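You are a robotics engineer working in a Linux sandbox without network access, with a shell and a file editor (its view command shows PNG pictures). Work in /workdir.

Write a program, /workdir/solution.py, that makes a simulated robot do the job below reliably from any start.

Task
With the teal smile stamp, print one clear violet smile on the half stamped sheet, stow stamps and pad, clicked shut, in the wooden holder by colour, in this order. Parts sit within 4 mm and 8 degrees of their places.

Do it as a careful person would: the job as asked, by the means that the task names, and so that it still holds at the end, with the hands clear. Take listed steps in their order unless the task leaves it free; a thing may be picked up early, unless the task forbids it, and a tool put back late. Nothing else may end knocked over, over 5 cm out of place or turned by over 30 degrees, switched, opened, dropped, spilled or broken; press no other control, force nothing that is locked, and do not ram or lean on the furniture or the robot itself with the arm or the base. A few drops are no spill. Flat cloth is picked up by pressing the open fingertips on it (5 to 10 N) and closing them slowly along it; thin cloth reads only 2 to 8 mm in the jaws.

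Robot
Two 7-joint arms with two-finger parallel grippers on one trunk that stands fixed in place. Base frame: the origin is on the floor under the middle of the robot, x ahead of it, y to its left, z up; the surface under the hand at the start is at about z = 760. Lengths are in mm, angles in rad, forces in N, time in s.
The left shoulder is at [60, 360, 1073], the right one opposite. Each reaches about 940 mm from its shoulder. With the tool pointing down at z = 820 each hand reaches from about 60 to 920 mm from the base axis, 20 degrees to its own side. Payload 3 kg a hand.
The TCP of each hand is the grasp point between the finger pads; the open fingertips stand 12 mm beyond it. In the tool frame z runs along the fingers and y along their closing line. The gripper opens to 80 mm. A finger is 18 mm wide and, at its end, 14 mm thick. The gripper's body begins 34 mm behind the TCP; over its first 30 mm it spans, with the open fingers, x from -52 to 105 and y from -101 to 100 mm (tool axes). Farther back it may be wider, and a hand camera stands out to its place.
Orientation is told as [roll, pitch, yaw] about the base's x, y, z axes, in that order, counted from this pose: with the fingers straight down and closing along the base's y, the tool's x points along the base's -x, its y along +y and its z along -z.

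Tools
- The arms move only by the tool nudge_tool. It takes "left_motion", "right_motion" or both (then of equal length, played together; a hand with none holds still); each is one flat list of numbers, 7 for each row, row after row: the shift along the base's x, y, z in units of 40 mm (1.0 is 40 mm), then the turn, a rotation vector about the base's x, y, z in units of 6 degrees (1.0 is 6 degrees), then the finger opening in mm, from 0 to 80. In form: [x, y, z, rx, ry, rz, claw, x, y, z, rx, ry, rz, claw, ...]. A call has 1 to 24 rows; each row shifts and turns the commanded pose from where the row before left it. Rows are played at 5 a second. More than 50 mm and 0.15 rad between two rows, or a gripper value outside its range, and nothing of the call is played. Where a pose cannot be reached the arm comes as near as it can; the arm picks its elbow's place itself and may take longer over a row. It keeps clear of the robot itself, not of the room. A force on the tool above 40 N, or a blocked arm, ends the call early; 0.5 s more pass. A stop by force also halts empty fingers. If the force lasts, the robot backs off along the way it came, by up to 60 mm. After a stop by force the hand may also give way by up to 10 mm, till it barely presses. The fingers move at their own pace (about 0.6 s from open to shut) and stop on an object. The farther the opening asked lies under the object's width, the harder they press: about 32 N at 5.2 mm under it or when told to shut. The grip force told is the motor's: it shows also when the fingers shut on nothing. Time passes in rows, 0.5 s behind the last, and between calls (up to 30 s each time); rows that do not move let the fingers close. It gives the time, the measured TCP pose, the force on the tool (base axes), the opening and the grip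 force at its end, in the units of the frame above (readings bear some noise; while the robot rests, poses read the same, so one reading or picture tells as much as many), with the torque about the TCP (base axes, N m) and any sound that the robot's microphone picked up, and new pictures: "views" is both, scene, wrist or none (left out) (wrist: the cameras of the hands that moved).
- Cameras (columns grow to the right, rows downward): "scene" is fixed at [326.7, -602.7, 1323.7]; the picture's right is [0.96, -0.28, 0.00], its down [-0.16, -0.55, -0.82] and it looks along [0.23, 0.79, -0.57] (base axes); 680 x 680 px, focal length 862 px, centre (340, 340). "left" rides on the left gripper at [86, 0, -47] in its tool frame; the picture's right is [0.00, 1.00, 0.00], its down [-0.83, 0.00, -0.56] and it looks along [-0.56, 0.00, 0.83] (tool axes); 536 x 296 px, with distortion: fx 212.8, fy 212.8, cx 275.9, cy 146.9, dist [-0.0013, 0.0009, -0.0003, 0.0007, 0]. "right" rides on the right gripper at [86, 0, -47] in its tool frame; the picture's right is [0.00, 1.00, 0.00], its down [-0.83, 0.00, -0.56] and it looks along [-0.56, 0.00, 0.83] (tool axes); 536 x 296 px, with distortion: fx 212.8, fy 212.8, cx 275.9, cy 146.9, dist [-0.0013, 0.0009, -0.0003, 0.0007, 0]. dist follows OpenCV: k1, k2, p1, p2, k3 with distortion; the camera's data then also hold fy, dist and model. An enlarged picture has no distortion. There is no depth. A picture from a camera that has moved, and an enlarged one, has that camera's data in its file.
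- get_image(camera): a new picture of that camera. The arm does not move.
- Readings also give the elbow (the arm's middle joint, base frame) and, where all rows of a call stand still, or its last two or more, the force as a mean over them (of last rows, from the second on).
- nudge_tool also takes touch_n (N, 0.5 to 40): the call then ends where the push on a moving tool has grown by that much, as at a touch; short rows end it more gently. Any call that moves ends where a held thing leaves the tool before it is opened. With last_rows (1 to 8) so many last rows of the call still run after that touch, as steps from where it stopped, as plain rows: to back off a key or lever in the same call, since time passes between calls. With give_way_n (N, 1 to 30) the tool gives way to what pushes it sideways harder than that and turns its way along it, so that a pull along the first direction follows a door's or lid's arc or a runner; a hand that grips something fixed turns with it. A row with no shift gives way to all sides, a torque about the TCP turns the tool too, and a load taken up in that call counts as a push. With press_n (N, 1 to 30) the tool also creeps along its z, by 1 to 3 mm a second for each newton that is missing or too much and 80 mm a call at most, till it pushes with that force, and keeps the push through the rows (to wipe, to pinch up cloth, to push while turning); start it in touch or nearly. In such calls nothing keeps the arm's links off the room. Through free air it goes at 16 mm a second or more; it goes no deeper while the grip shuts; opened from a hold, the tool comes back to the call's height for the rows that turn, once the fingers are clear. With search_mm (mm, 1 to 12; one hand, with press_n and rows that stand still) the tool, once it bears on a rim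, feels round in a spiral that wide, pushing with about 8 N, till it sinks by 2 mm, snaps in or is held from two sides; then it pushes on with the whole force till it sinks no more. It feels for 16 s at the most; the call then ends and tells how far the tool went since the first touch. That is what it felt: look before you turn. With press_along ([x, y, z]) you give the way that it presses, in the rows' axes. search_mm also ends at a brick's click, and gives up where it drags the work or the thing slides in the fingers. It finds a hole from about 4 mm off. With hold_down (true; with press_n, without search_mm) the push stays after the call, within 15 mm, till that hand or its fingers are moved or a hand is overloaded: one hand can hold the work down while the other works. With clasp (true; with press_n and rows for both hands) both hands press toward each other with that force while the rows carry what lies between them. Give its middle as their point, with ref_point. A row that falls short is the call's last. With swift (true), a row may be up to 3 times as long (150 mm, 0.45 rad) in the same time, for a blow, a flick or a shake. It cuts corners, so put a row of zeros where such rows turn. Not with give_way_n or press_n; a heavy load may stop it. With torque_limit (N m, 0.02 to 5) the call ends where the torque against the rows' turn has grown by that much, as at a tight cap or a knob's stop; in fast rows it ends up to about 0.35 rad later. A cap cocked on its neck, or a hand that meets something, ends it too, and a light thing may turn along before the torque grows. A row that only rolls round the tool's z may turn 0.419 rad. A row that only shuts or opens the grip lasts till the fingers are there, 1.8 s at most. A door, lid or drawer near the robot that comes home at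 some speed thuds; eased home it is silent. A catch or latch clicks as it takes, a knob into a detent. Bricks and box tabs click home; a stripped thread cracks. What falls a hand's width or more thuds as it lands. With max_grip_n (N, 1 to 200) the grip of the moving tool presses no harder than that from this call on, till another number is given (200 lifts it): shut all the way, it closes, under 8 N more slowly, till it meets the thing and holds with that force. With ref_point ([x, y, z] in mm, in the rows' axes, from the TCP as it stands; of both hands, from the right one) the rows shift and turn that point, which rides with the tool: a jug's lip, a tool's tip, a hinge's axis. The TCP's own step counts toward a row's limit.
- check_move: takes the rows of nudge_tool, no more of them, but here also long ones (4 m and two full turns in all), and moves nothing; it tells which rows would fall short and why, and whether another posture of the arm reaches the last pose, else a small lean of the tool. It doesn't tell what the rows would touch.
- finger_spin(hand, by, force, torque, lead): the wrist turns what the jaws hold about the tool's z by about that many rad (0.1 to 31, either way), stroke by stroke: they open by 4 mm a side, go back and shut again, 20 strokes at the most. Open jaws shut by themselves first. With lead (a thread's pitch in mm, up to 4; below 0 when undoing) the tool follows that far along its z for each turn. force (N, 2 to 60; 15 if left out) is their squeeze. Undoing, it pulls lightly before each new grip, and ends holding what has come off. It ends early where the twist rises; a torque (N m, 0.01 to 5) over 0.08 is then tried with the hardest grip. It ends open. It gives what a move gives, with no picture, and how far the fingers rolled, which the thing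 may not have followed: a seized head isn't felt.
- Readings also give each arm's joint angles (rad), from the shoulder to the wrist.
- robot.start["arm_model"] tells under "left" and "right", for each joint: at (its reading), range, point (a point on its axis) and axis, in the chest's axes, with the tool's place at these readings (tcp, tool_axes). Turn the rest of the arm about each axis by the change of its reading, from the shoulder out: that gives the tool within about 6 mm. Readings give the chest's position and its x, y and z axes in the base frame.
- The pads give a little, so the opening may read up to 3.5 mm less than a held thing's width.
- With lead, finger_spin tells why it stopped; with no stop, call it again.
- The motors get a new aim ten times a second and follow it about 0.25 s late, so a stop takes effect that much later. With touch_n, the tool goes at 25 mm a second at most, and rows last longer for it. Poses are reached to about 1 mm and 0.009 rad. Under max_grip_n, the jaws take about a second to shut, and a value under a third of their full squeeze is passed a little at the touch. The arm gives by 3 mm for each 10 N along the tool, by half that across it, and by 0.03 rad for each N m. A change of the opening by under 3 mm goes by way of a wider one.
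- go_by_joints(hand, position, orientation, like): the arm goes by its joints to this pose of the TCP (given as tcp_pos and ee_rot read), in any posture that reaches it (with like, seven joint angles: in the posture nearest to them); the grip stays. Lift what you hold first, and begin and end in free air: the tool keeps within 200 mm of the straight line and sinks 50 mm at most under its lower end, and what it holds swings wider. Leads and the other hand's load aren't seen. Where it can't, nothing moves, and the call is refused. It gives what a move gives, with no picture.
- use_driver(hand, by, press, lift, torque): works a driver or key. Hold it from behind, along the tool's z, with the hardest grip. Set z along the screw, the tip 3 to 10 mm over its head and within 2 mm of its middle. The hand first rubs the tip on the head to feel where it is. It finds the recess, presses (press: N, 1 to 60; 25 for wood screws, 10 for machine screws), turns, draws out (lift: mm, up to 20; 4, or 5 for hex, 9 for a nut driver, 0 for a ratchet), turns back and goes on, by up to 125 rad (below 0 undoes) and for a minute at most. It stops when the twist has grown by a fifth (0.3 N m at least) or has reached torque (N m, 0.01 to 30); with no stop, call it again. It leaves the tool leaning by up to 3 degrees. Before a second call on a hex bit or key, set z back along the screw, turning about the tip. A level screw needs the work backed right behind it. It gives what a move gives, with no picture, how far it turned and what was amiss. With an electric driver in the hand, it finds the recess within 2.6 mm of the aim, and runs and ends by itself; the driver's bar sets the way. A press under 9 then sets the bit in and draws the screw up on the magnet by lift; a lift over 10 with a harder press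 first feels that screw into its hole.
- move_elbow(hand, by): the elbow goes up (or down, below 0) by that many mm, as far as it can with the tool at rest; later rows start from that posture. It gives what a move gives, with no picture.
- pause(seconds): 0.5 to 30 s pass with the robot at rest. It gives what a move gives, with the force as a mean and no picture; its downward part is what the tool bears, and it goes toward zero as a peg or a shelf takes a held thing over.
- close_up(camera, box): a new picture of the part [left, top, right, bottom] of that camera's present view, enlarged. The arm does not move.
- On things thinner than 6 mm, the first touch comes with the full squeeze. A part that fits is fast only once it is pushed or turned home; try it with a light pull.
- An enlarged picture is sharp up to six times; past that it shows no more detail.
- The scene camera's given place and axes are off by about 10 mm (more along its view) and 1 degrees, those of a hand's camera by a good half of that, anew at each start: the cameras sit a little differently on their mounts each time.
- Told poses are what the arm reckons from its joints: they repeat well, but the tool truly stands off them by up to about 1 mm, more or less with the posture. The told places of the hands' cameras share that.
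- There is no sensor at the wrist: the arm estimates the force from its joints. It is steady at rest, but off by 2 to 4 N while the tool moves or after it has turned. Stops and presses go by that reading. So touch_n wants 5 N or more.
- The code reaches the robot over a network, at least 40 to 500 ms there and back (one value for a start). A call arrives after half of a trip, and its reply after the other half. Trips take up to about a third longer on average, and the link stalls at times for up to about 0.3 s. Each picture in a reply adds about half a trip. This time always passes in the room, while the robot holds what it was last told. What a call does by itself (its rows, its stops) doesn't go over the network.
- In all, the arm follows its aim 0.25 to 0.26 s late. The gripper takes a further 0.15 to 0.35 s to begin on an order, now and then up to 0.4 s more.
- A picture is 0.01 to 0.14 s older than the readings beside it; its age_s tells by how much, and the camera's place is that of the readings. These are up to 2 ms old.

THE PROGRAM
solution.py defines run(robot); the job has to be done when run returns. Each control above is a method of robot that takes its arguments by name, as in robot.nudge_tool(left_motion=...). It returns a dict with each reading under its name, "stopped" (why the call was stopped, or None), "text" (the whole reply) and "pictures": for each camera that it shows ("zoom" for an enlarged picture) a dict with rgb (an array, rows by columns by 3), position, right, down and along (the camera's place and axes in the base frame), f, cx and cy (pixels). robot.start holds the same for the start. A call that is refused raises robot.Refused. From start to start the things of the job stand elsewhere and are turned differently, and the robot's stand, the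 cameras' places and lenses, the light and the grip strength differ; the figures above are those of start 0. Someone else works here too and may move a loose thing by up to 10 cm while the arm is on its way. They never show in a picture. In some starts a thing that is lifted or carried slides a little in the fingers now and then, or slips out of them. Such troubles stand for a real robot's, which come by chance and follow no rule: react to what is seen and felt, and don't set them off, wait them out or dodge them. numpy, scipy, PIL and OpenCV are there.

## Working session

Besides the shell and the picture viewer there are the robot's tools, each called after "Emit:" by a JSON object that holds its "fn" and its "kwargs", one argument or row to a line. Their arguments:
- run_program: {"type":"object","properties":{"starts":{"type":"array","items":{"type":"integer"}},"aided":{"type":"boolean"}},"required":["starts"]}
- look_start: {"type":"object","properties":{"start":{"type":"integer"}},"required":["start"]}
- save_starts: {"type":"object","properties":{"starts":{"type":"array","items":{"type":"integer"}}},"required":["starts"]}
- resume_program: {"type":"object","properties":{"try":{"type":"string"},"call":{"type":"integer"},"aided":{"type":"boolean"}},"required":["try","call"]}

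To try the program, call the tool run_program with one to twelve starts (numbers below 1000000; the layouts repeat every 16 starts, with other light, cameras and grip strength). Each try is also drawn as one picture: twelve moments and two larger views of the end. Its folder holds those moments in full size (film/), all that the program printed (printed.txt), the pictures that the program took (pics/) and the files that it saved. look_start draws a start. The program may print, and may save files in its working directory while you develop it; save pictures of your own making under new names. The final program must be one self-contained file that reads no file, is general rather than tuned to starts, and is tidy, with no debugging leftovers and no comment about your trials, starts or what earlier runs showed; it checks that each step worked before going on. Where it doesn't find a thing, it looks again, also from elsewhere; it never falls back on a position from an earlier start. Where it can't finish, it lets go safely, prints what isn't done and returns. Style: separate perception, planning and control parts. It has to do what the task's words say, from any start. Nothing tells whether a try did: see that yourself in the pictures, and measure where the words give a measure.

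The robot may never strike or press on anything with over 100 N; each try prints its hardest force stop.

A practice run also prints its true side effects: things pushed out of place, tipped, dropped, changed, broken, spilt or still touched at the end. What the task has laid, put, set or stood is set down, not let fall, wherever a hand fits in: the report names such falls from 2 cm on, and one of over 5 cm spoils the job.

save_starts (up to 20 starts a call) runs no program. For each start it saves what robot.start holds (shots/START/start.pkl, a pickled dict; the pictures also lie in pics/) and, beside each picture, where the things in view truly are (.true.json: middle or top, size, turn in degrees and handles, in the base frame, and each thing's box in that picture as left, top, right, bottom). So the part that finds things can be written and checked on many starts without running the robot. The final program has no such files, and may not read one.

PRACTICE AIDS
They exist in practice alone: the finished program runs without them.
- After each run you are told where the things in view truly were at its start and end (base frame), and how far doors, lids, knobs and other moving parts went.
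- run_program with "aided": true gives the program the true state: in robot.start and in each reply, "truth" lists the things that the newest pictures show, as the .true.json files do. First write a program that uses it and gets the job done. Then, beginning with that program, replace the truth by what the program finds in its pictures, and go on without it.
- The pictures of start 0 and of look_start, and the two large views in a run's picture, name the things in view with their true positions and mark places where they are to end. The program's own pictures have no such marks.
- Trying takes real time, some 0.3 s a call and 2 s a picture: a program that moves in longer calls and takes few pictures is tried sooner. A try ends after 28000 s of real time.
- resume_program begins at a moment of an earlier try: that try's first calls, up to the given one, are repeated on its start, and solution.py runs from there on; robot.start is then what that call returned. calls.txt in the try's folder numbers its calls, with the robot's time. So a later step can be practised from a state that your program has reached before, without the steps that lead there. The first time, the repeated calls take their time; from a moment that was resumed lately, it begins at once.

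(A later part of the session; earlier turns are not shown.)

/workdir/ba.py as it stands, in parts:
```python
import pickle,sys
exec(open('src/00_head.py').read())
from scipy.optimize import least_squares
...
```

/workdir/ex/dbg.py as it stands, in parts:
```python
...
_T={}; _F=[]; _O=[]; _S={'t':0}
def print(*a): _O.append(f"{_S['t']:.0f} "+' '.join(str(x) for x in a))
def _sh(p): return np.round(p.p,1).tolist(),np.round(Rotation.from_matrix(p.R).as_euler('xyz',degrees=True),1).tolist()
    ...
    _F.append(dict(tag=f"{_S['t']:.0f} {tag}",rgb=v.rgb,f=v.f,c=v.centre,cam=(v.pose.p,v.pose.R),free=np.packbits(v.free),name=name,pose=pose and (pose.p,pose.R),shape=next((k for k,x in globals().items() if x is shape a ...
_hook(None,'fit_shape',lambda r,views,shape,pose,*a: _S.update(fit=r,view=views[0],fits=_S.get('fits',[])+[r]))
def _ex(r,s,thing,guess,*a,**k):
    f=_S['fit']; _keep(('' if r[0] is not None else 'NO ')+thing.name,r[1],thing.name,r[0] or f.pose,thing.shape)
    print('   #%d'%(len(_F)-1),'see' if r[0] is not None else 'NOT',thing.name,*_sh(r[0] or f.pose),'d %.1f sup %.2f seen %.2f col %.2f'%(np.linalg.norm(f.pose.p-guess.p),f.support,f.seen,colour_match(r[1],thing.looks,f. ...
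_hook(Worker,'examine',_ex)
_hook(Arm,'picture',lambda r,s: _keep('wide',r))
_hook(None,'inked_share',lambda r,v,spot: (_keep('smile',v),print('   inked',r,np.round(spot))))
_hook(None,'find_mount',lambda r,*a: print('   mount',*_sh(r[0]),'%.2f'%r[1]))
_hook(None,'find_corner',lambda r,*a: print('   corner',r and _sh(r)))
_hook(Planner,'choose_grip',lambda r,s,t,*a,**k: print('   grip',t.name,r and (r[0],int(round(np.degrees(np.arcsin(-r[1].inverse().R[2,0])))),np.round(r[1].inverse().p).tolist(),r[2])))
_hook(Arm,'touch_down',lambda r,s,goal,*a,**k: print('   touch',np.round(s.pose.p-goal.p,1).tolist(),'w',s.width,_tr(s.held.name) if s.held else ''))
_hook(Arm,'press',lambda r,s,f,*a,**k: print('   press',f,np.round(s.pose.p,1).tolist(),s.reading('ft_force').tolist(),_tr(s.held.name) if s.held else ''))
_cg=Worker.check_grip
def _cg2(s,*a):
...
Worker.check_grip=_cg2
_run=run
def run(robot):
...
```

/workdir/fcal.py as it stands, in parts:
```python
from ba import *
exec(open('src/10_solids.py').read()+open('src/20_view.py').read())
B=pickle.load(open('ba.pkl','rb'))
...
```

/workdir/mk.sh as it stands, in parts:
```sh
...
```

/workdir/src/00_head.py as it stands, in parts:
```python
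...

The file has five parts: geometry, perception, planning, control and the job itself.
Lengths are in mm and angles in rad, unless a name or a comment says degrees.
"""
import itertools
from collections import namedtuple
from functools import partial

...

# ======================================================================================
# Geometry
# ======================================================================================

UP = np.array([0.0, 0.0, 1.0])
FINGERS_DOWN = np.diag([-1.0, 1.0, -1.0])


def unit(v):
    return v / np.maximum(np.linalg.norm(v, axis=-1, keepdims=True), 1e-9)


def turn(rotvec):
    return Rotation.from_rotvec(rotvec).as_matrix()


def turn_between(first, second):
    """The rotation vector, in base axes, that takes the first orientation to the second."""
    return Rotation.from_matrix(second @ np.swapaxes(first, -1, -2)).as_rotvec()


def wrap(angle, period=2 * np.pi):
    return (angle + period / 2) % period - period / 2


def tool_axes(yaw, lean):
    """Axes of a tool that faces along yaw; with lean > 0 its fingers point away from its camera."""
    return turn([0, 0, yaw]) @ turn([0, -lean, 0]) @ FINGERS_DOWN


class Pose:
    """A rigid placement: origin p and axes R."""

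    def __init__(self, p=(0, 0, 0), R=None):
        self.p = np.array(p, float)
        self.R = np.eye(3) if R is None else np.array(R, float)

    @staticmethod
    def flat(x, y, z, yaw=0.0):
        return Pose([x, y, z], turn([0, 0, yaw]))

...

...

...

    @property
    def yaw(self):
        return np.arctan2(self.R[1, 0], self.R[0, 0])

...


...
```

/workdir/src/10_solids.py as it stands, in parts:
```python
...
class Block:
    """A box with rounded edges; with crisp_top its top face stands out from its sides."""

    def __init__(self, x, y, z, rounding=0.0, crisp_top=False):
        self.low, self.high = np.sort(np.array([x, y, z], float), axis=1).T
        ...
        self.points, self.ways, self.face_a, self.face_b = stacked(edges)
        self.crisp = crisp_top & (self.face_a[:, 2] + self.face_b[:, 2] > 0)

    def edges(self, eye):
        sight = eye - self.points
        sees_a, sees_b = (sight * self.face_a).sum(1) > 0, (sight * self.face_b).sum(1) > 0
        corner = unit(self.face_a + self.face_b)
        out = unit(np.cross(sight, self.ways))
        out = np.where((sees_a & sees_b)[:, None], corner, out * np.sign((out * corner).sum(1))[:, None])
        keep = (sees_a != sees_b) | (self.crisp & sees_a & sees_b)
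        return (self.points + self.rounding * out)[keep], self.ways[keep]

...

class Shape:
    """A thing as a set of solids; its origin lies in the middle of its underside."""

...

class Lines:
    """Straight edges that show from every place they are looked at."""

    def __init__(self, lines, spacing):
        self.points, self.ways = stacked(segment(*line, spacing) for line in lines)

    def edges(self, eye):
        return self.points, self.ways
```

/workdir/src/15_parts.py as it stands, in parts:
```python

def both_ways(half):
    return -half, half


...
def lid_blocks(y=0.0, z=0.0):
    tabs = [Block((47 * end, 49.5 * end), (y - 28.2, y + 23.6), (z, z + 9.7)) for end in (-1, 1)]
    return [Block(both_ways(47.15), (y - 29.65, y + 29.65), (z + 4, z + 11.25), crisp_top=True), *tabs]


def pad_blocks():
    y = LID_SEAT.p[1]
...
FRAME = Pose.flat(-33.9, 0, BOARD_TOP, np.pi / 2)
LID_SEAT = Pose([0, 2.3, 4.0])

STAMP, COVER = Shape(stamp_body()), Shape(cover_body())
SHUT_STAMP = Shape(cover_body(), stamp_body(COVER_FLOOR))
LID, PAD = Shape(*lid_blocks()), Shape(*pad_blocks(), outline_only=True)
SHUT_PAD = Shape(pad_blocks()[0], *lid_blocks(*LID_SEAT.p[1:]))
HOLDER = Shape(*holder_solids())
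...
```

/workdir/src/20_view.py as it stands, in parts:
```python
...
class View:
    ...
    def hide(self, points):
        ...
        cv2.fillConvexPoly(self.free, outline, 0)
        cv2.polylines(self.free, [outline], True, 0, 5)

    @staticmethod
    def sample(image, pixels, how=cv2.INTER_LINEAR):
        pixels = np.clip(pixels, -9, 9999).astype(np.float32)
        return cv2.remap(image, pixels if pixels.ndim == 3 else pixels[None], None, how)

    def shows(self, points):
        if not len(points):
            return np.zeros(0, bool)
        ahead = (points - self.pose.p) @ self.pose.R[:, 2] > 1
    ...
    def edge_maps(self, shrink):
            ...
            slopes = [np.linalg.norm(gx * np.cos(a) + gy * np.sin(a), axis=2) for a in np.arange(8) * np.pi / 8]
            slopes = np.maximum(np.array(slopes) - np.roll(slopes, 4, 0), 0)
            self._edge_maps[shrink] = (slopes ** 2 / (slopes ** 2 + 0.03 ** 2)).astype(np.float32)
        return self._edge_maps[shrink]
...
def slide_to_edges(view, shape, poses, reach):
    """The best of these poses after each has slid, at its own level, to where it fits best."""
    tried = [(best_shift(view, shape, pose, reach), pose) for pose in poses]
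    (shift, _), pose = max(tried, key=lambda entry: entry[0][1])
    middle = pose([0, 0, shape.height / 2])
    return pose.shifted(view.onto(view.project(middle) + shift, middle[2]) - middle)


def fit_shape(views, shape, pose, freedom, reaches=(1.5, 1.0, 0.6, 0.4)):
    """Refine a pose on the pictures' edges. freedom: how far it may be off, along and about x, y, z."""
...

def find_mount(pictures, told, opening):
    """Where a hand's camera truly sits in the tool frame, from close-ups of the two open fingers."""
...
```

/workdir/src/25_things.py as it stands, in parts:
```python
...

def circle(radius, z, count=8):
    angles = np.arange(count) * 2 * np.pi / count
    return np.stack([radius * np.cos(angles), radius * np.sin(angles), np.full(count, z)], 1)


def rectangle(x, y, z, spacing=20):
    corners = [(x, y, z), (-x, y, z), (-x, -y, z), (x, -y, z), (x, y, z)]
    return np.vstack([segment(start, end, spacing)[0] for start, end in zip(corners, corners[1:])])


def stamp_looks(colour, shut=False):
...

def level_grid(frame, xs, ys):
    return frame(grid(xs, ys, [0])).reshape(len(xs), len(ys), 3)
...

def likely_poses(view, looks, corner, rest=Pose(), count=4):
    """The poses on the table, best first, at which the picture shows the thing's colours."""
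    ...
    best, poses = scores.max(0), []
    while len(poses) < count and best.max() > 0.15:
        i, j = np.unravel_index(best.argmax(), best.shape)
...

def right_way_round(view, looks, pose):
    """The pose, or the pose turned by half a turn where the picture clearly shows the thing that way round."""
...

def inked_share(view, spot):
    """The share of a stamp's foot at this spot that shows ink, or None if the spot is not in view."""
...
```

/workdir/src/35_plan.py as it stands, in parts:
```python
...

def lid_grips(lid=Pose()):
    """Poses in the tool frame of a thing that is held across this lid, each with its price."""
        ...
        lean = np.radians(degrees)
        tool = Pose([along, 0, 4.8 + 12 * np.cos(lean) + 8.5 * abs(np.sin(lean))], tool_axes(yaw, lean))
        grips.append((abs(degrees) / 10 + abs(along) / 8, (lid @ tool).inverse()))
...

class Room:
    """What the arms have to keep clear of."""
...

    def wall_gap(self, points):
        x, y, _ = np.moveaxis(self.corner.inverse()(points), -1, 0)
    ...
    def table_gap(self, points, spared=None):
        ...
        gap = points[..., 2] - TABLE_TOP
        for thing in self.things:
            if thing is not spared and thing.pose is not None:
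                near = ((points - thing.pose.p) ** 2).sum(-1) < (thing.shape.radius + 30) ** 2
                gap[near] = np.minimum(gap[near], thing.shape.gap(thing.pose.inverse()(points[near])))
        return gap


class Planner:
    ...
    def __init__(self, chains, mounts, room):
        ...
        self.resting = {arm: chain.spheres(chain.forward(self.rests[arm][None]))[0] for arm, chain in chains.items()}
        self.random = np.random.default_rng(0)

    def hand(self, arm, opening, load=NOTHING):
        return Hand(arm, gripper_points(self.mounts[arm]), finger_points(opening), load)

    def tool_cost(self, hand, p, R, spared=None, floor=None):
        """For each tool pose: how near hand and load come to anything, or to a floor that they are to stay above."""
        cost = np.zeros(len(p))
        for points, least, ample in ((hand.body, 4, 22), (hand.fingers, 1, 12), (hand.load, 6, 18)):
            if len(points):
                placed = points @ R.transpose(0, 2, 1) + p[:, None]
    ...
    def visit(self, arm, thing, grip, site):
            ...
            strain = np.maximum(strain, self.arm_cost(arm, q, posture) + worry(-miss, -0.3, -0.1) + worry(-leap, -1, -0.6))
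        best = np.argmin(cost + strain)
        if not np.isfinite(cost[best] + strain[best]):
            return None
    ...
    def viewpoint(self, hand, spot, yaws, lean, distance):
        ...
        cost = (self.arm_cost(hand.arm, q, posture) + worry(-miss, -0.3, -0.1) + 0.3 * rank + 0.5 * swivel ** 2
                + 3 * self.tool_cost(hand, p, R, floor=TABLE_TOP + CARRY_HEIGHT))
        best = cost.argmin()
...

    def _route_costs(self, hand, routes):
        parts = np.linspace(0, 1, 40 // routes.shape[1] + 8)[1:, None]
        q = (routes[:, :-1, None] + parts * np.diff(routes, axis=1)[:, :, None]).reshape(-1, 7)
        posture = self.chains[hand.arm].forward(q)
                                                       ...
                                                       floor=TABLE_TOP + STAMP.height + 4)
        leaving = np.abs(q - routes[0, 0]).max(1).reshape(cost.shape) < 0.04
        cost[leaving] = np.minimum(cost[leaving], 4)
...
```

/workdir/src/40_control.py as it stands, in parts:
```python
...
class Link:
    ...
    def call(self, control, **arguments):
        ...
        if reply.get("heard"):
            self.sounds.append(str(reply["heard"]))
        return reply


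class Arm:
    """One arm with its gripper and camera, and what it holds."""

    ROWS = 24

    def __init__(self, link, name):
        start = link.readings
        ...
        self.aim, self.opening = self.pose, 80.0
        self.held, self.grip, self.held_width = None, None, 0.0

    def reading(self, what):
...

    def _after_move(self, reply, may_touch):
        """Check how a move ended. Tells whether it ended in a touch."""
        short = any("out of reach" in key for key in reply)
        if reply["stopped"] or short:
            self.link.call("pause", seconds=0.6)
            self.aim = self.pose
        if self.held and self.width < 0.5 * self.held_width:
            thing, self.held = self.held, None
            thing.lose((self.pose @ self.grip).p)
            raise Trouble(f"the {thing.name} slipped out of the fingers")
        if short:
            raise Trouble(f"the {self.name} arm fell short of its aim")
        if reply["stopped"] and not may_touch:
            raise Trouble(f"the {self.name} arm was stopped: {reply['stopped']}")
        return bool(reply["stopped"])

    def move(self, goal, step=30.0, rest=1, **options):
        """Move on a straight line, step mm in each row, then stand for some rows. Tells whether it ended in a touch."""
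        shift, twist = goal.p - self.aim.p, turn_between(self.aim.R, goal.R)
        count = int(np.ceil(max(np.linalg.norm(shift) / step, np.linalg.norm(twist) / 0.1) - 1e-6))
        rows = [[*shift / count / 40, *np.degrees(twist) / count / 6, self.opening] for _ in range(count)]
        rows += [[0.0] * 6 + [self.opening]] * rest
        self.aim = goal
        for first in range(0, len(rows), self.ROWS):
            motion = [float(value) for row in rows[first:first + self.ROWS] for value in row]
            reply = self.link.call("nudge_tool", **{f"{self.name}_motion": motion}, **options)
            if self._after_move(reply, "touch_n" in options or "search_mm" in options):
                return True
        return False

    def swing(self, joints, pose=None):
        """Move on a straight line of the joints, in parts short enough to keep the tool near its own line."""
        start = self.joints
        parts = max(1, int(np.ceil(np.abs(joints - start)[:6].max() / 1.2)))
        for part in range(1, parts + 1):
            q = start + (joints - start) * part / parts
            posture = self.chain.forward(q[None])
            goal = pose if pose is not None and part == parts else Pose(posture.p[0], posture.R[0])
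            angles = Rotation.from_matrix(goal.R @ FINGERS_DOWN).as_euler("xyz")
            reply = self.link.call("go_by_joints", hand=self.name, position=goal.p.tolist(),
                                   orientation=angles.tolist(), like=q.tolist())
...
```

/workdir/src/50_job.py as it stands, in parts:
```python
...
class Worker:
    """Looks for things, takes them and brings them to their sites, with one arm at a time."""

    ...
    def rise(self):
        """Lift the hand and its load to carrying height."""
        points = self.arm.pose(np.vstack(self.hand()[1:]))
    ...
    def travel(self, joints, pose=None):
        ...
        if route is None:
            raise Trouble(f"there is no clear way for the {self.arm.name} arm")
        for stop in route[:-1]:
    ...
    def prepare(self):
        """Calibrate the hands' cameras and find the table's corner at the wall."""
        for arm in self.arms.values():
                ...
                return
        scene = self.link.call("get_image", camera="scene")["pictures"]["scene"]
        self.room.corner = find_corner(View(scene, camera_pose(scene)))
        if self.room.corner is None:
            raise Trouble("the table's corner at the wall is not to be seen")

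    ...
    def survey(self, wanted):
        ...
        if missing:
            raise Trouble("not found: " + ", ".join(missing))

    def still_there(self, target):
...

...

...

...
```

View /workdir/v/z.png

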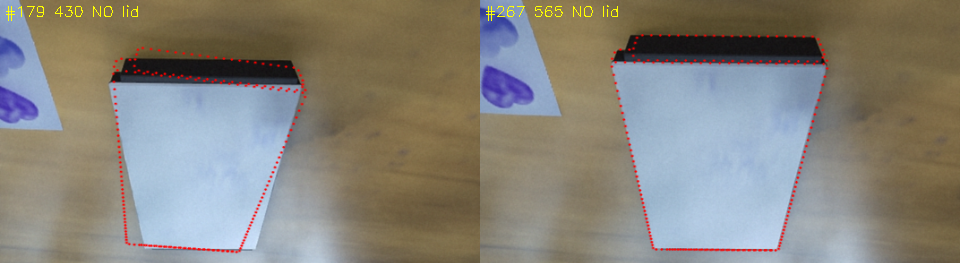

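```bash
cd /workdir && cp -r src src_old && python3 - <<'E'
import re
def sub(f,a,b):
    s=open(f).read(); assert s.count(a)==1,(f,a,s.count(a)); open(f,'w').write(s.replace(a,b))
f='src/00_head.py'
sub(f,'''The file has five parts: geometry, perception, planning, control and the job itself.
''','''The hands' cameras find each thing by its colours and fit its shape to the picture's edges. A planner picks arm, grip
and path. Each place is looked at again before a hand comes down on it, and each step is checked and, if need be, redone.

The parts of this file: geometry, perception, planning, control, skills and the job itself.
''')
sub(f,'import itertools\nfrom collections import namedtuple\n','import copy\nimport itertools\nfrom collections import Counter, namedtuple\nfrom contextlib import suppress\n')
sub(f,'''    @property
    def yaw(self):''','''    def turned_about(self, point, rotvec):
        return Pose(point, turn(rotvec)) @ self.shifted(-np.asarray(point))

    @property
    def yaw(self):''')
open(f,'a').write('''

def circle(radius, z, count=8):
    angles = np.arange(count) * 2 * np.pi / count
    return np.stack([radius * np.cos(angles), radius * np.sin(angles), np.full(count, z)], 1)


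def both_ways(half):
    return -half, half
''')
f='src/10_solids.py'
sub(f,'"""A box with rounded edges; with crisp_top its top face stands out from its sides."""','"""A box with rounded edges."""')
sub(f,', crisp_top=False):','):')
sub(f,'        self.crisp = crisp_top & (self.face_a[:, 2] + self.face_b[:, 2] > 0)\n','')
sub(f,'''        sees_a, sees_b = (sight * self.face_a).sum(1) > 0, (sight * self.face_b).sum(1) > 0
        corner = unit(self.face_a + self.face_b)
        out = unit(np.cross(sight, self.ways))
        out = np.where((sees_a & sees_b)[:, None], corner, out * np.sign((out * corner).sum(1))[:, None])
        keep = (sees_a != sees_b) | (self.crisp & sees_a & sees_b)
''','''        keep = ((sight * self.face_a).sum(1) > 0) != ((sight * self.face_b).sum(1) > 0)
        out = unit(np.cross(sight, self.ways))
        out *= np.sign((out * (self.face_a + self.face_b)).sum(1, keepdims=True))
''')
s=open(f).read(); s=s[:s.index('class Shape:')]+'''class Lines:
    """Straight edges that show from every place they are looked at."""

    def __init__(self, lines, spacing):
        self.points, self.ways = stacked(segment(*line, spacing) for line in lines)

    def edges(self, eye):
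        return self.points, self.ways


class Shape:
    """A thing as a set of solids, perhaps with a label on top; its origin lies in the middle of its underside."""

    RAY_STEPS = np.array([0.5, 1, 1.6, 2.3, 3, 4, 5, 6.5, 8, 10, 12, 15, 19, 24, 30])

    def __init__(self, *solids, outline_only=False, label=None):
        self.solids, self.label = solids, label
        self.hull = np.vstack([solid.hull for solid in solids])
        self.height = self.hull[:, 2].max()
        self.middle = self.height / 2 * UP
        self.radius = np.linalg.norm(self.hull, axis=1).max()
        self.foot_radius = np.linalg.norm(self.hull[:, :2], axis=1).max()
        self.steps = np.r_[self.RAY_STEPS, -self.RAY_STEPS] if outline_only else self.RAY_STEPS

    def edges(self, eye):
        """Points and directions of the edges that can be seen from eye."""
        points, ways = stacked(solid.edges(eye) for solid in self.solids)
        seen = ~self.contains(points + self.steps[:, None, None] * unit(eye - points)).any(0)
        return stacked([(points[seen], ways[seen])] + ([self.label.edges(eye)] if self.label else []))

    def contains(self, points):
        return np.any([solid.contains(points) for solid in self.solids], axis=0)

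    def gap(self, points):
        return np.min([solid.gap(points) for solid in self.solids], axis=0)

    def tipped(self, angle):
        """The pose in which the thing touches the level 0, tipped by this angle about its y."""
        R = turn([0, angle, 0])
        return Pose(-(self.hull @ R[2]).min() * UP, R)

    def displacement(self, first, second):
        """How far any of its points moves between two poses."""
        return np.linalg.norm(first(self.hull) - second(self.hull), axis=1).max()
'''
open(f,'w').write(s)
f='src/15_parts.py'
sub(f,'''def both_ways(half):
    return -half, half
''','''def rectangle(x, y, middle, spacing=20):
    corners = np.array([(x, y, 0), (-x, y, 0), (-x, -y, 0), (x, -y, 0), (x, y, 0)]) + middle
    return Lines(zip(corners, corners[1:]), spacing)
''')
sub(f,', crisp_top=True)',')')
sub(f,'''def pad_blocks():''','''def lid_label(y=0.0, z=0.0):
    return rectangle(47.15, 29.65, [0, y, z + 11.25], 2.5)


def pad_blocks():''')
sub(f,'''LID, PAD = Shape(*lid_blocks()), Shape(*pad_blocks(), outline_only=True)
SHUT_PAD = Shape(pad_blocks()[0], *lid_blocks(*LID_SEAT.p[1:]))''','''LID, PAD = Shape(*lid_blocks(), outline_only=True, label=lid_label()), Shape(*pad_blocks(), outline_only=True)
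SHUT_PAD = Shape(pad_blocks()[0], *lid_blocks(*LID_SEAT.p[1:]), outline_only=True, label=lid_label(*LID_SEAT.p[1:]))''')
sub(f,'LID_SEAT = Pose([0, 2.3, 4.0])\n','LID_SEAT = Pose([0, 2.3, 4.0])\nFELT_MIDDLE = np.array([0, LID_SEAT.p[1], FELT_TOP])\nLYING = np.radians(101)\n')
f='src/20_view.py'
sub(f,'''        cv2.polylines(self.free, [outline], True, 0, 5)
''','''        cv2.polylines(self.free, [outline], True, 0, 5)

    def without(self, hulls):
        """A copy of this view in which these hulls are hidden."""
        view = copy.copy(self)
        view.free, view._edge_maps = self.free.copy(), {}
        for hull in hulls:
            view.hide(hull)
        return view
''')
sub(f,'''            slopes = np.maximum(np.array(slopes) - np.roll(slopes, 4, 0), 0)
''','''            slopes = np.maximum(np.array(slopes) - np.roll(slopes, 4, 0), 0) * cv2.resize(self.free, small.shape[1::-1])
''')
sub(f,'''    """The best of these poses after each has slid, at its own level, to where it fits best."""
    tried = [(best_shift(view, shape, pose, reach), pose) for pose in poses]
    (shift, _), pose = max(tried, key=lambda entry: entry[0][1])
    middle = pose([0, 0, shape.height / 2])
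    return pose.shifted(view.onto(view.project(middle) + shift, middle[2]) - middle)
''','''    """Slide each pose, at its own level, to where it fits best. Gives scores and poses, the best first."""
    slid = []
    for pose in poses:
        (shift, score), middle = best_shift(view, shape, pose, reach), pose(shape.middle)
        slid.append((score, pose.shifted(view.onto(view.project(middle) + shift, middle[2]) - middle)))
    return sorted(slid, key=lambda entry: -entry[0])


def backing(view, shape, pose):
    """The share of the shape's edges that the picture shows near their place; larger things get more leeway."""
    _, pixels, normals, seen = view.trace(shape, pose)
    if len(pixels) < 6 or seen < 0.25:
        return 0.0
    window = max((0.3 + 0.014 * shape.foot_radius) * view.scale(pose.p), 1.5)
    offset, strength = view.nearest_edges(pixels, normals, window)
    return ((strength > 0.3) & (np.abs(offset) < window)).mean()
''')
s=open(f).read(); a=s.index('def fit_shape'); b=s.index('def find_mount'); s=s[:a]+s[a:b].replace('backing','hits')+s[b:]; open(f,'w').write(s)
s=open('src/25_things.py').read()
keep=lambda a,b: s[s.index('def '+a):s.index('def '+b)]
open('src/25_things.py','w').write('''

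# ======================================================================================
# Perception: the things of the job and the search for them
# ======================================================================================

# marks: (paint, points) that show this paint; border: points beside the thing that do not show the first paint;
# symmetry: the turn about the upright after which it looks nearly the same, 0 for a round thing;
# cue: two sets of points that look alike only when the thing is taken the right way round.
Looks = namedtuple("Looks", "shape marks border symmetry cue", defaults=[None])

SURE, LIKELY, PLAUSIBLE = 0.8, 0.64, 0.5


def stamp_looks(colour, shape):
    body = np.vstack([circle(9, 10), circle(3, 22, 3), circle(3, 32, 3)])
    return Looks(shape, [(colour, body)], circle(19, 10), 0)


def cover_looks(colour):
    return Looks(COVER, [(colour, circle(9.5, 4))], circle(18, 4), 0)


def box_looks(shape, paint, x, y, middle, cue=None):
    return Looks(shape, [(paint, rectangle(x - 5, y - 5, middle).points)], rectangle(x + 5, y + 5, middle).points, np.pi, cue)


LID_LOOKS = box_looks(LID, "white", 47, 29, 11 * UP,
                      [grid(both_ways(49.5), [y - 1, y, y + 1], [1.2, 2.4]) for y in (-26, -20)])
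PAD_LOOKS = box_looks(PAD, "violet", 48, 32, 7 * UP,
                      [grid(np.linspace(-38, 38, 30), [y - 0.7, y, y + 0.7], [FELT_TOP]) for y in (25.2, 20.5)])
SHUT_PAD_LOOKS = box_looks(SHUT_PAD, "white", 47, 29, LID_SEAT(11 * UP))
SHEET_LOOKS = Looks(SHEET, [("paper", rectangle(141, 98, 0, 50).points)], rectangle(156, 112, 0, 50).points, np.pi)
HOLDER_LOOKS = Looks(HOLDER, [("violet", FRAME(grid(np.linspace(-52, 52, 7), both_ways(36), [4])))]
                     + [(colour, ring(circle(16.6, 6))) for colour, ring in RINGS.items()],
                     FRAME(rectangle(36, 20, 4 * UP).points), 2 * np.pi)


class Thing:
    """A thing of the job: how it looks and where it was last seen. Riders are things that sit on it."""

    def __init__(self, name, looks, pose=None):
        self.name, self.looks, self.shape = name, looks, looks.shape
        self.pose, self.lost_at, self.riders = pose, None, {}

    def put(self, pose):
        self.pose, self.lost_at = pose, None
        for rider, offset in self.riders.items():
            rider.put(pose @ offset)

    def lose(self, place):
        self.pose, self.lost_at = None, np.array([*place[:2], TABLE_TOP])

    def rests(self):
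        """How it may rest, against the table's top: once lost, it may lie on its side or on something else."""
        if self.lost_at is None or self.shape.foot_radius > 70:
            return [Pose()]
        ways = [Pose(), self.shape.tipped(LYING)] if self.shape.height > 2 * self.shape.foot_radius else [Pose()]
        return [way.raised(level) for level in (0, FELT_TOP, BOARD_TOP, BOARD_TOP + 6.5) for way in ways]


'''+keep('level_grid','likely_poses')+keep('likely_poses','right_way_round').replace('def likely_poses(view, looks, corner, rest=Pose(), count=4):','def poses_by_colour(view, looks, corner, rest):').replace('len(poses) < count','len(poses) < 6')+'''def poses_by_outline(view, looks, corner, rest):
    """The poses on the table, best first, at which the picture shows the outline of a small round thing."""
    tiles = corner(grid(np.arange(20, TABLE_DEPTH, 44), np.arange(-880, 0, 44), [0]))
    yaws = np.arange(0, 2 * np.pi, 0.63) if rest.tilt > 0.1 else [0]
    poses = [Pose.flat(*tile, yaw) @ rest for tile in tiles[view.shows(tiles)] for yaw in yaws]
    return [pose for score, pose in slide_to_edges(view, looks.shape, poses, 24) if score > 0.22]


def promise(view, looks, pose):
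    """A rough score for ranking the guesses from a wide picture."""
    return best_shift(view, looks.shape, pose, 6)[1] + colour_match(view, looks, pose)


'''+keep('right_way_round','ink_map')+'''def recognise(view, looks, guess, fallen=False):
    """The pose near the guess that fits a close-up best, and from 0 to 1 how well. A fallen thing may lie askew."""
    shape, lying = looks.shape, guess.tilt > 0.8
    swing = 3.0 / shape.radius if looks.symmetry or lying else 0.0
    yaws = np.arange(0, 2 * np.pi, 0.14) if lying else np.unique(swing * np.linspace(-3, 3, 13))
    if fallen and looks.symmetry == np.pi:
        yaws = np.r_[yaws, yaws + np.pi]
    guesses = [guess.turned_about(guess(shape.middle), yaw * UP) for yaw in yaws]
    start = slide_to_edges(view, shape, guesses, 12 if lying else 7)[0][1]
    pose = fit_shape([view], shape, start, [6, 6, 0.01, 1e-4, 1e-4, swing + 1e-6]).pose
    score = backing(view, shape, pose)
    if score < SURE and (fallen or guess.tilt > 0.02) and (lying or looks.symmetry):
        askew = [start.turned_about(start(shape.middle), tip).raised(5) for tip in circle(0.15, 0, 4)]
        fits = [fit_shape([view], shape, way, [8, 8, 5, 0.15, 0.15, 0.15], (7, 5, 3, 2, 1.2, 0.7, 0.4)) for way in askew]
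        best = max(fits, key=lambda fit: fit.support).pose
        if backing(view, shape, best) > SURE and -4 < best(shape.hull)[:, 2].min() - TABLE_TOP < 30:
            pose, score = best, SURE
    if colour_match(view, looks, pose) < 0.5:
        return pose, 0.0
    return right_way_round(view, looks, pose), score


def fit_in_hand(view, shape, grip, down, doubt):
    """How a held thing sits in the fingers, from a close-up in the tool frame; None if that is not to be made out."""
    kept = fit_shape([view], shape, grip, [0.3, 0.05, 0.3, 1e-4, 1e-4, 1e-4], (1.0, 0.6, 0.4))
    if not doubt and backing(view, shape, kept.pose) > 0.7 and shape.displacement(grip, kept.pose) < 1.5:
        return grip
    slides = [grip.turned_about([0, 0, 8], [0, pitch, 0]).shifted(depth * down + [aside, 0, 0])
              for depth, aside, pitch in grid(np.arange(-2, 19, 2), [-2, 0, 2], np.linspace(-0.6, 0.6, 13))]
    slides.sort(key=lambda slide: -best_shift(view, shape, slide, 1.2)[1])
    fits = [fit_shape([view], shape, slide, [1, 0.1, 1, 0.005, 0.03, 0.002], (2, 1.2, 0.7, 0.4)) for slide in slides[:8]]
    best = max(fits, key=lambda fit: fit.support - 0.003 * shape.displacement(grip, fit.pose))
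    if best.support < kept.support + 0.12 or shape.displacement(grip, best.pose) < 1.5:
        return grip if backing(view, shape, kept.pose) > PLAUSIBLE else None
    return best.pose if backing(view, shape, best.pose) > LIKELY else None


'''+keep('ink_map','inked_share')+'''def is_blank(view, spot):
    """Whether what the picture shows around this spot is paper without ink."""
    steps = np.arange(-22, 22.1, 0.5)
    ink, shown = ink_map(view, Pose(spot), steps, steps)
    paper = view.sample(view.paint("paper"), view.project(level_grid(Pose(spot), steps, steps)))
    return shown.any() and paper[shown].mean() > 0.6 and (ink[shown] > 0.12).mean() < 0.08


def inked_share(view, spot):
    """The greatest share of a stamp's foot near this spot that shows ink, or None if the spot is not in view."""
    steps = np.arange(-32, 32.1, 0.4)
    ink, shown = ink_map(view, Pose(spot), steps, steps)
    distance = np.hypot(steps[:, None], steps)
    foot = distance < 11
    shares = cv2.filter2D((ink > 0.1).astype(np.float32), -1, foot / foot.sum(), borderType=cv2.BORDER_CONSTANT)
    return shares[distance < 20].max() if shown[foot].mean() > 0.9 else None
''')
E
cat > t20.py <<'E'
from mi import *
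H=pickle.load(open('held.pkl','rb')); g=np.random.default_rng(0); ch=[]; t0=time.time(); bad=[]; n=0
for k,e in enumerate(H):
    v=view(e); sh=globals()[e['shape']]; T=Pose(*e['tool']); down=-T.R[2]; G=Pose(*e['before']); r=fit_in_hand(v,sh,G,down,False)
    if r is not G: print(e['d'],e['i'],e['shape'],'None' if r is None else (np.round(np.array(e['truth'][e['name']]['centre'])-(T@r)(sh.middle)),'d %.1f tilt %.0f'%(sh.displacement(G,r),np.degrees((T@r).tilt))),'true',e['tt'],np.round(e['eb']))
    if k%5==0 and r is G:
        G0=G.shifted(-g.uniform(3,15 if sh.height>30 else 7)*down).turned_about([0,0,10],[0,g.uniform(-.45,.45)*(k%2),0]); r=fit_in_hand(v,sh,G0,down,False); n+=1
        bad.append(99 if r is None else sh.displacement(G,r))
print(np.sort(np.round(bad,1)),time.time()-t0)
E
python3 t20.py; tail -2 runs/040_start9/calls.txt | cut -c1-420
```

```text
016_start0 18 STAMP (array([1., 0., 0.]), 'd 2.3 tilt 2') true 1 [ 1.  1. -1.]
016_start0 48 STAMP (array([1., 0., 0.]), 'd 5.7 tilt 0') true 1 [ 1.  0. -6.]
016_start0 76 LID (array([1., 0., 1.]), 'd 7.4 tilt 1') true 1 [ 0.  0. -6.]
017_start4 19 STAMP (array([-0.,  0.,  1.]), 'd 2.2 tilt 0') true 1 [ 2.  1. -0.]
017_start4 47 STAMP (array([-0., -0.,  1.]), 'd 2.5 tilt 0') true 0 [2. 1. 0.]
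017_start5 18 STAMP (array([-0., -0.,  0.]), 'd 2.6 tilt 2') true 0 [ 1.  0. -0.]
[0.1 0.2 0.2 0.2 0.2 0.3 0.3 0.3 0.3 0.4 0.4 0.4 0.4 0.4 0.5 0.5 0.5 0.6
 0.7 0.8 0.8 0.8 0.8 0.9 0.9 1.1 1.2 1.2 1.2 1.3 1.5 1.5 1.6 1.7 1.7 1.9
 2.4 2.6 2.9 3.  3.1 3.1 3.4 3.5] 108.74195194244385
346 455.9 s nudge_tool
347 457.0 s nudge_tool
```

```bash
cd /workdir && python3 - <<'E'
def sub(f,a,b):
    s=open(f).read(); assert s.count(a)==1,(f,a,s.count(a)); open(f,'w').write(s.replace(a,b))
f='src/35_plan.py'
sub(f,'''def lid_grips(lid=Pose()):''','''def lying_grips(shape):
    """Poses in the tool frame of a stamp that is taken off its side; the tool leans so that it can stand it up."""
    lying, grips = shape.tipped(LYING), []
    for price, yaw, degrees in [(0, np.pi, 21), (1, np.pi, 16), (0.5, 0, -48), (1.5, 0, -43)]:
        lean = np.radians(degrees)
        R, neck = tool_axes(yaw, lean), lying((shape.height - 12) * UP)
        depth = (2.5 + 12 * np.cos(lean) + 9 * abs(np.sin(lean)) - neck[2]) / np.cos(lean)
        grips.append((price, Pose(neck - depth * R[:, 2], R).inverse() @ lying))
    return grips


def pushing_grips():
    """The pose in the tool frame of a standing stamp that has the shut fingertips on its top."""
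    return [(0, Pose((STAMP.height + 12.3) * UP, FINGERS_DOWN).inverse())]


def lid_grips(lid=Pose()):''')
sub(f,'[along, 0, 4.8 + 12','[along, 0, 6.4 + 12')
sub(f,'''class Room:''','''def aside_site(thing, spot, opening, tipped):
    """A site for setting a held thing down for a while. A stamp may be let go a little tipped: it rights itself."""
    tips = np.radians([0, -10, 10, -16, 16, -21, 21, -25, 25] if tipped else [0])
    yaws = np.arange(0, 2 * np.pi - 0.01, np.pi / 10)
    goals = [Pose.flat(*spot, yaw) @ thing.shape.tipped(tip) for tip in tips for yaw in yaws]
    return Site(None, goals, np.repeat(50 * tips ** 2, len(yaws)), opening, True)


class Room:''')
sub(f,'''        for thing in self.things:
            if thing is not spared and thing.pose is not None:
                near = ((points - thing.pose.p) ** 2).sum(-1) < (thing.shape.radius + 30) ** 2
                gap[near] = np.minimum(gap[near], thing.shape.gap(thing.pose.inverse()(points[near])))
        return gap
''','''        for thing in self.others(spared):
            near = ((points - thing.pose.p) ** 2).sum(-1) < (thing.shape.radius + 30) ** 2
            gap[near] = np.minimum(gap[near], thing.shape.gap(thing.pose.inverse()(points[near])))
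        return gap

    def filled(self, points, spared):
        """Which of these points lie inside the table or inside a thing."""
        inside = [thing.shape.contains(thing.pose.inverse()(points)) for thing in self.others(spared)]
        return np.any([points[:, 2] < TABLE_TOP, *inside], axis=0)

    def can_rest(self, thing, pose):
        """Whether there is room for a thing at this pose, and something under it."""
        foot = pose(thing.looks.marks[0][1])
        foot[:, 2] = pose(thing.shape.hull)[:, 2].min()
        return self.filled(foot - 2 * UP, thing).mean() > 0.15 and self.filled(foot + 4.5 * UP, thing).mean() < 0.5

    def free_spots(self, thing, near):
        """Places on the bare table that have room for a thing: the roomy ones near these points first."""
        spots = self.corner(grid(np.arange(80, 440, 25), np.arange(-850, -100, 25), [0]))
        gaps = [other.shape.gap(other.pose.inverse()(spots + 4.5 * UP)) for other in self.others(thing)]
        cost = 3 * worry(np.min(gaps, 0) - thing.shape.foot_radius, 8, 50)
        cost += np.linalg.norm((spots[:, None] - near)[..., :2], axis=2).mean(1) / 100
        return spots[np.argsort(cost)[:np.isfinite(cost).sum()]]
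''')
sub(f,'''    def wall_gap(self, points):''','''    def others(self, spared=None):
        return [thing for thing in self.things if thing is not spared and thing.pose is not None]

    def wall_gap(self, points):''')
sub(f,'''        self.random = np.random.default_rng(0)
''','''        self.random = np.random.default_rng(0)
        self.shunned = np.zeros((0, 7))

    def shun(self, joints):
        """From now on, prefer other postures to this one."""
        self.shunned = np.vstack([self.shunned, joints])

    def _dislike(self, q):
        return 2 * np.exp(-((q[:, None] - self.shunned) ** 2).sum(2) / 0.2).sum(1)
''')
sub(f,'''        best = np.argmin(cost + strain)
''','''        cost += self._dislike(q)
        best = np.argmin(cost + strain)
''')
sub(f,'''+ 3 * self.tool_cost(hand, p, R, floor=TABLE_TOP + CARRY_HEIGHT))''','''+ 3 * self.tool_cost(hand, p, R, floor=TABLE_TOP + CARRY_HEIGHT) + self._dislike(q))''')
sub(f,'''        leaving = np.abs''','''        if len(hand.load):
            inward, _, height = self.room.corner.inverse()(posture.p).T
            cost += (np.clip((50 - inward) / 25, 0, 4) + np.clip((height - 120) / 60, 0, 3)).reshape(cost.shape)
        leaving = np.abs''')
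sub(f,'''    def _route_costs(self, hand, routes):
''','''    def _route_costs(self, hand, routes):
        """Short routes with ample room are cheap; a load is to stay low and over the table."""
''')
f='src/40_control.py'
s=open(f).read()
s=s.replace('''            self.sounds.append(str(reply["heard"]))
        return reply
''','''            self.sounds.append(str(reply["heard"]))
        return reply

    def heard(self, *words):
        return any(word in sound for word in words for sound in self.sounds)
''').replace('''        self.held, self.grip, self.held_width = None, None, 0.0
''','''        self.held, self.grip, self.sound_grip, self.held_width = None, None, None, 0.0
''').replace('''    ROWS = 24
''','''    ROWS = 24
    GIVE_PER_NEWTON = 0.45
''')
s=s[:s.index('    def _after_move')]+'''    def _after_move(self, reply, may_touch):
        """Check how a move ended. Tells whether it ended in a touch."""
        short = any("out of reach" in key for key in reply)
        if reply["stopped"] or short:
            self.link.call("pause", seconds=0.6)
            self.aim = self.pose
        if self.held and self.width < 0.5 * self.held_width:
            thing, self.held = self.held, None
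            thing.lose((self.pose @ self.grip).p)
            with suppress(Trouble):
                self.open(12)
            raise Trouble(f"the {thing.name} slipped out of the fingers")
        if short:
            raise Trouble(f"the {self.name} arm fell short of its aim")
        if reply["stopped"] and not may_touch:
            raise Trouble(f"the {self.name} arm was stopped: {reply['stopped']}")
        return bool(reply["stopped"])

    def _play(self, poses, **options):
        """Aim at one pose in each row. Tells whether that ended in a touch."""
        for first in range(0, len(poses), self.ROWS):
            motion = []
            for pose in poses[first:first + self.ROWS]:
                motion += [*(pose.p - self.aim.p) / 40, *np.degrees(turn_between(self.aim.R, pose.R)) / 6, self.opening]
                self.aim = pose
            reply = self.link.call("nudge_tool", **{f"{self.name}_motion": [float(value) for value in motion]}, **options)
            if self._after_move(reply, "touch_n" in options):
                return True
        return False

    def move(self, goal, step=30.0, rest=1, **options):
        """Move on a straight line, step mm in each row, then stand for some rows. Tells whether it ended in a touch."""
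        shift, twist = goal.p - self.aim.p, turn_between(self.aim.R, goal.R)
        count = int(np.ceil(max(np.linalg.norm(shift) / step, np.linalg.norm(twist) / 0.1) - 1e-6))
        poses = [Pose(self.aim.p + part * shift, turn(part * twist) @ self.aim.R) for part in np.linspace(0, 1, count + 1)]
        return self._play(poses[1:] + [goal] * rest, **options)

    def swing(self, joints, pose=None):
        """Move on a straight line of the joints, in parts short enough to keep the tool near its own line."""
        start = self.joints
        parts = max(1, int(np.ceil((np.abs(joints - start) / ([1.0] * 6 + [2.0])).max())))
        for part in range(1, parts + 1):
            q = start + (joints - start) * part / parts
            posture = self.chain.forward(q[None])
            goal = pose if pose is not None and part == parts else Pose(posture.p[0], posture.R[0])
            angles = Rotation.from_matrix(goal.R @ FINGERS_DOWN).as_euler("xyz")
            reply = self.link.call("go_by_joints", hand=self.name, position=goal.p.tolist(),
                                   orientation=angles.tolist(), like=q.tolist())
            self.aim = goal
            self._after_move(reply, False)

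    def home_in(self, goal, heights=(9, 6, 3, 0)):
        """Come down to a pose in free air in steps, each of which makes up for the miss of the one before."""
        shift, twist = np.zeros(3), np.zeros(3)
        for height in heights:
            if self.move(Pose(goal.p + height * UP + shift, turn(twist) @ goal.R), 5, touch_n=12):
                raise Trouble(f"the {self.name} hand met something on its way down")
            if self.grip_changed:
                raise Trouble(f"the {self.held.name} slid in the fingers")
            shift += 0.6 * np.clip(goal.p + height * UP - self.pose.p, -3, 3)
            twist += 0.6 * turn_between(self.pose.R, goal.R)

    def touch_down(self, goal, beyond):
        """Sink to a pose, and a little beyond, until something is felt. Gives the height left above the pose."""
        sideways = 0.5 * (goal.p - self.pose.p) * [1, 1, 0]
        self.move(self.aim.shifted(sideways).raised(goal.p[2] - self.pose.p[2] - beyond), 1, touch_n=6)
        return self.pose.p[2] - goal.p[2]

    @property
    def _outward(self):
        """A pressing tool creeps this way, away from its shoulder, by a third of what the arm gives."""
        return unit((self.aim.p - self.chain.shoulder) * [1, 1, 0])

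    def press(self, force, rows=6):
        """From a touch, press down and ease off again. Gives the tool's pose under the force."""
        way = unit(-UP - self._outward / 3)
        self.move(self.aim, rest=rows, press_n=force, press_along=way.tolist())
        pressed = self.pose
        self.aim = Pose(pressed.p + self.GIVE_PER_NEWTON * force * way, self.aim.R)
        self.move(Pose(pressed.p, self.aim.R), 3, rest=0)
        return pressed

    def dab(self, level, force):
        """From just above a level, give one short and straight push of about this force, and rise again."""
        touching = self.aim.raised(level - self.pose.p[2])
        way, tip = -UP - self._outward / 3, 0.001 * np.cross(UP, self._outward)
        depths = self.GIVE_PER_NEWTON * force * np.array([0, 0.5, 1, 1, 1, 0.4, -0.3])
        self._play([Pose(touching.p + depth * way, turn(depth * tip) @ touching.R) for depth in depths]
                   + [touching.raised(12)])

    def lift(self, height):
        """Rise straight up, gently at first, and take the aim anew in free air."""
        self.move(self.aim.raised(12), 4, rest=2)
        self.aim = self.pose
        if height > 12:
            self.move(self.aim.raised(height - 12), 20, rest=0)

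    def wiggle(self):
        self._play([Pose(self.aim.p, turn(yaw * UP) @ self.aim.R) for yaw in 0.13 * np.array([1, 2, 1, 0, -1, -2, -1, 0] * 2)])

    def open(self, opening):
        self.held, self.opening = None, float(opening)
        self.move(self.aim, rest=3)

    def grasp(self):
        """Shut the fingers and take what they hold just off its support."""
        self.opening = 0.0
        self._play([self.aim.raised(height) for height in (0, 0, 0, 3, 3)])
'''
open(f,'w').write(s)
E
rm src/50_job.py
cat > src/50_skills.py <<'E'


# ======================================================================================
# Skills: finding, taking and bringing things
# ======================================================================================


class Item(Thing):
    """A thing that the hands take: its grips, the opening for them and the range that the shut jaws then read."""

    def __init__(self, name, looks, grips, opening, widths):
        super().__init__(name, looks)
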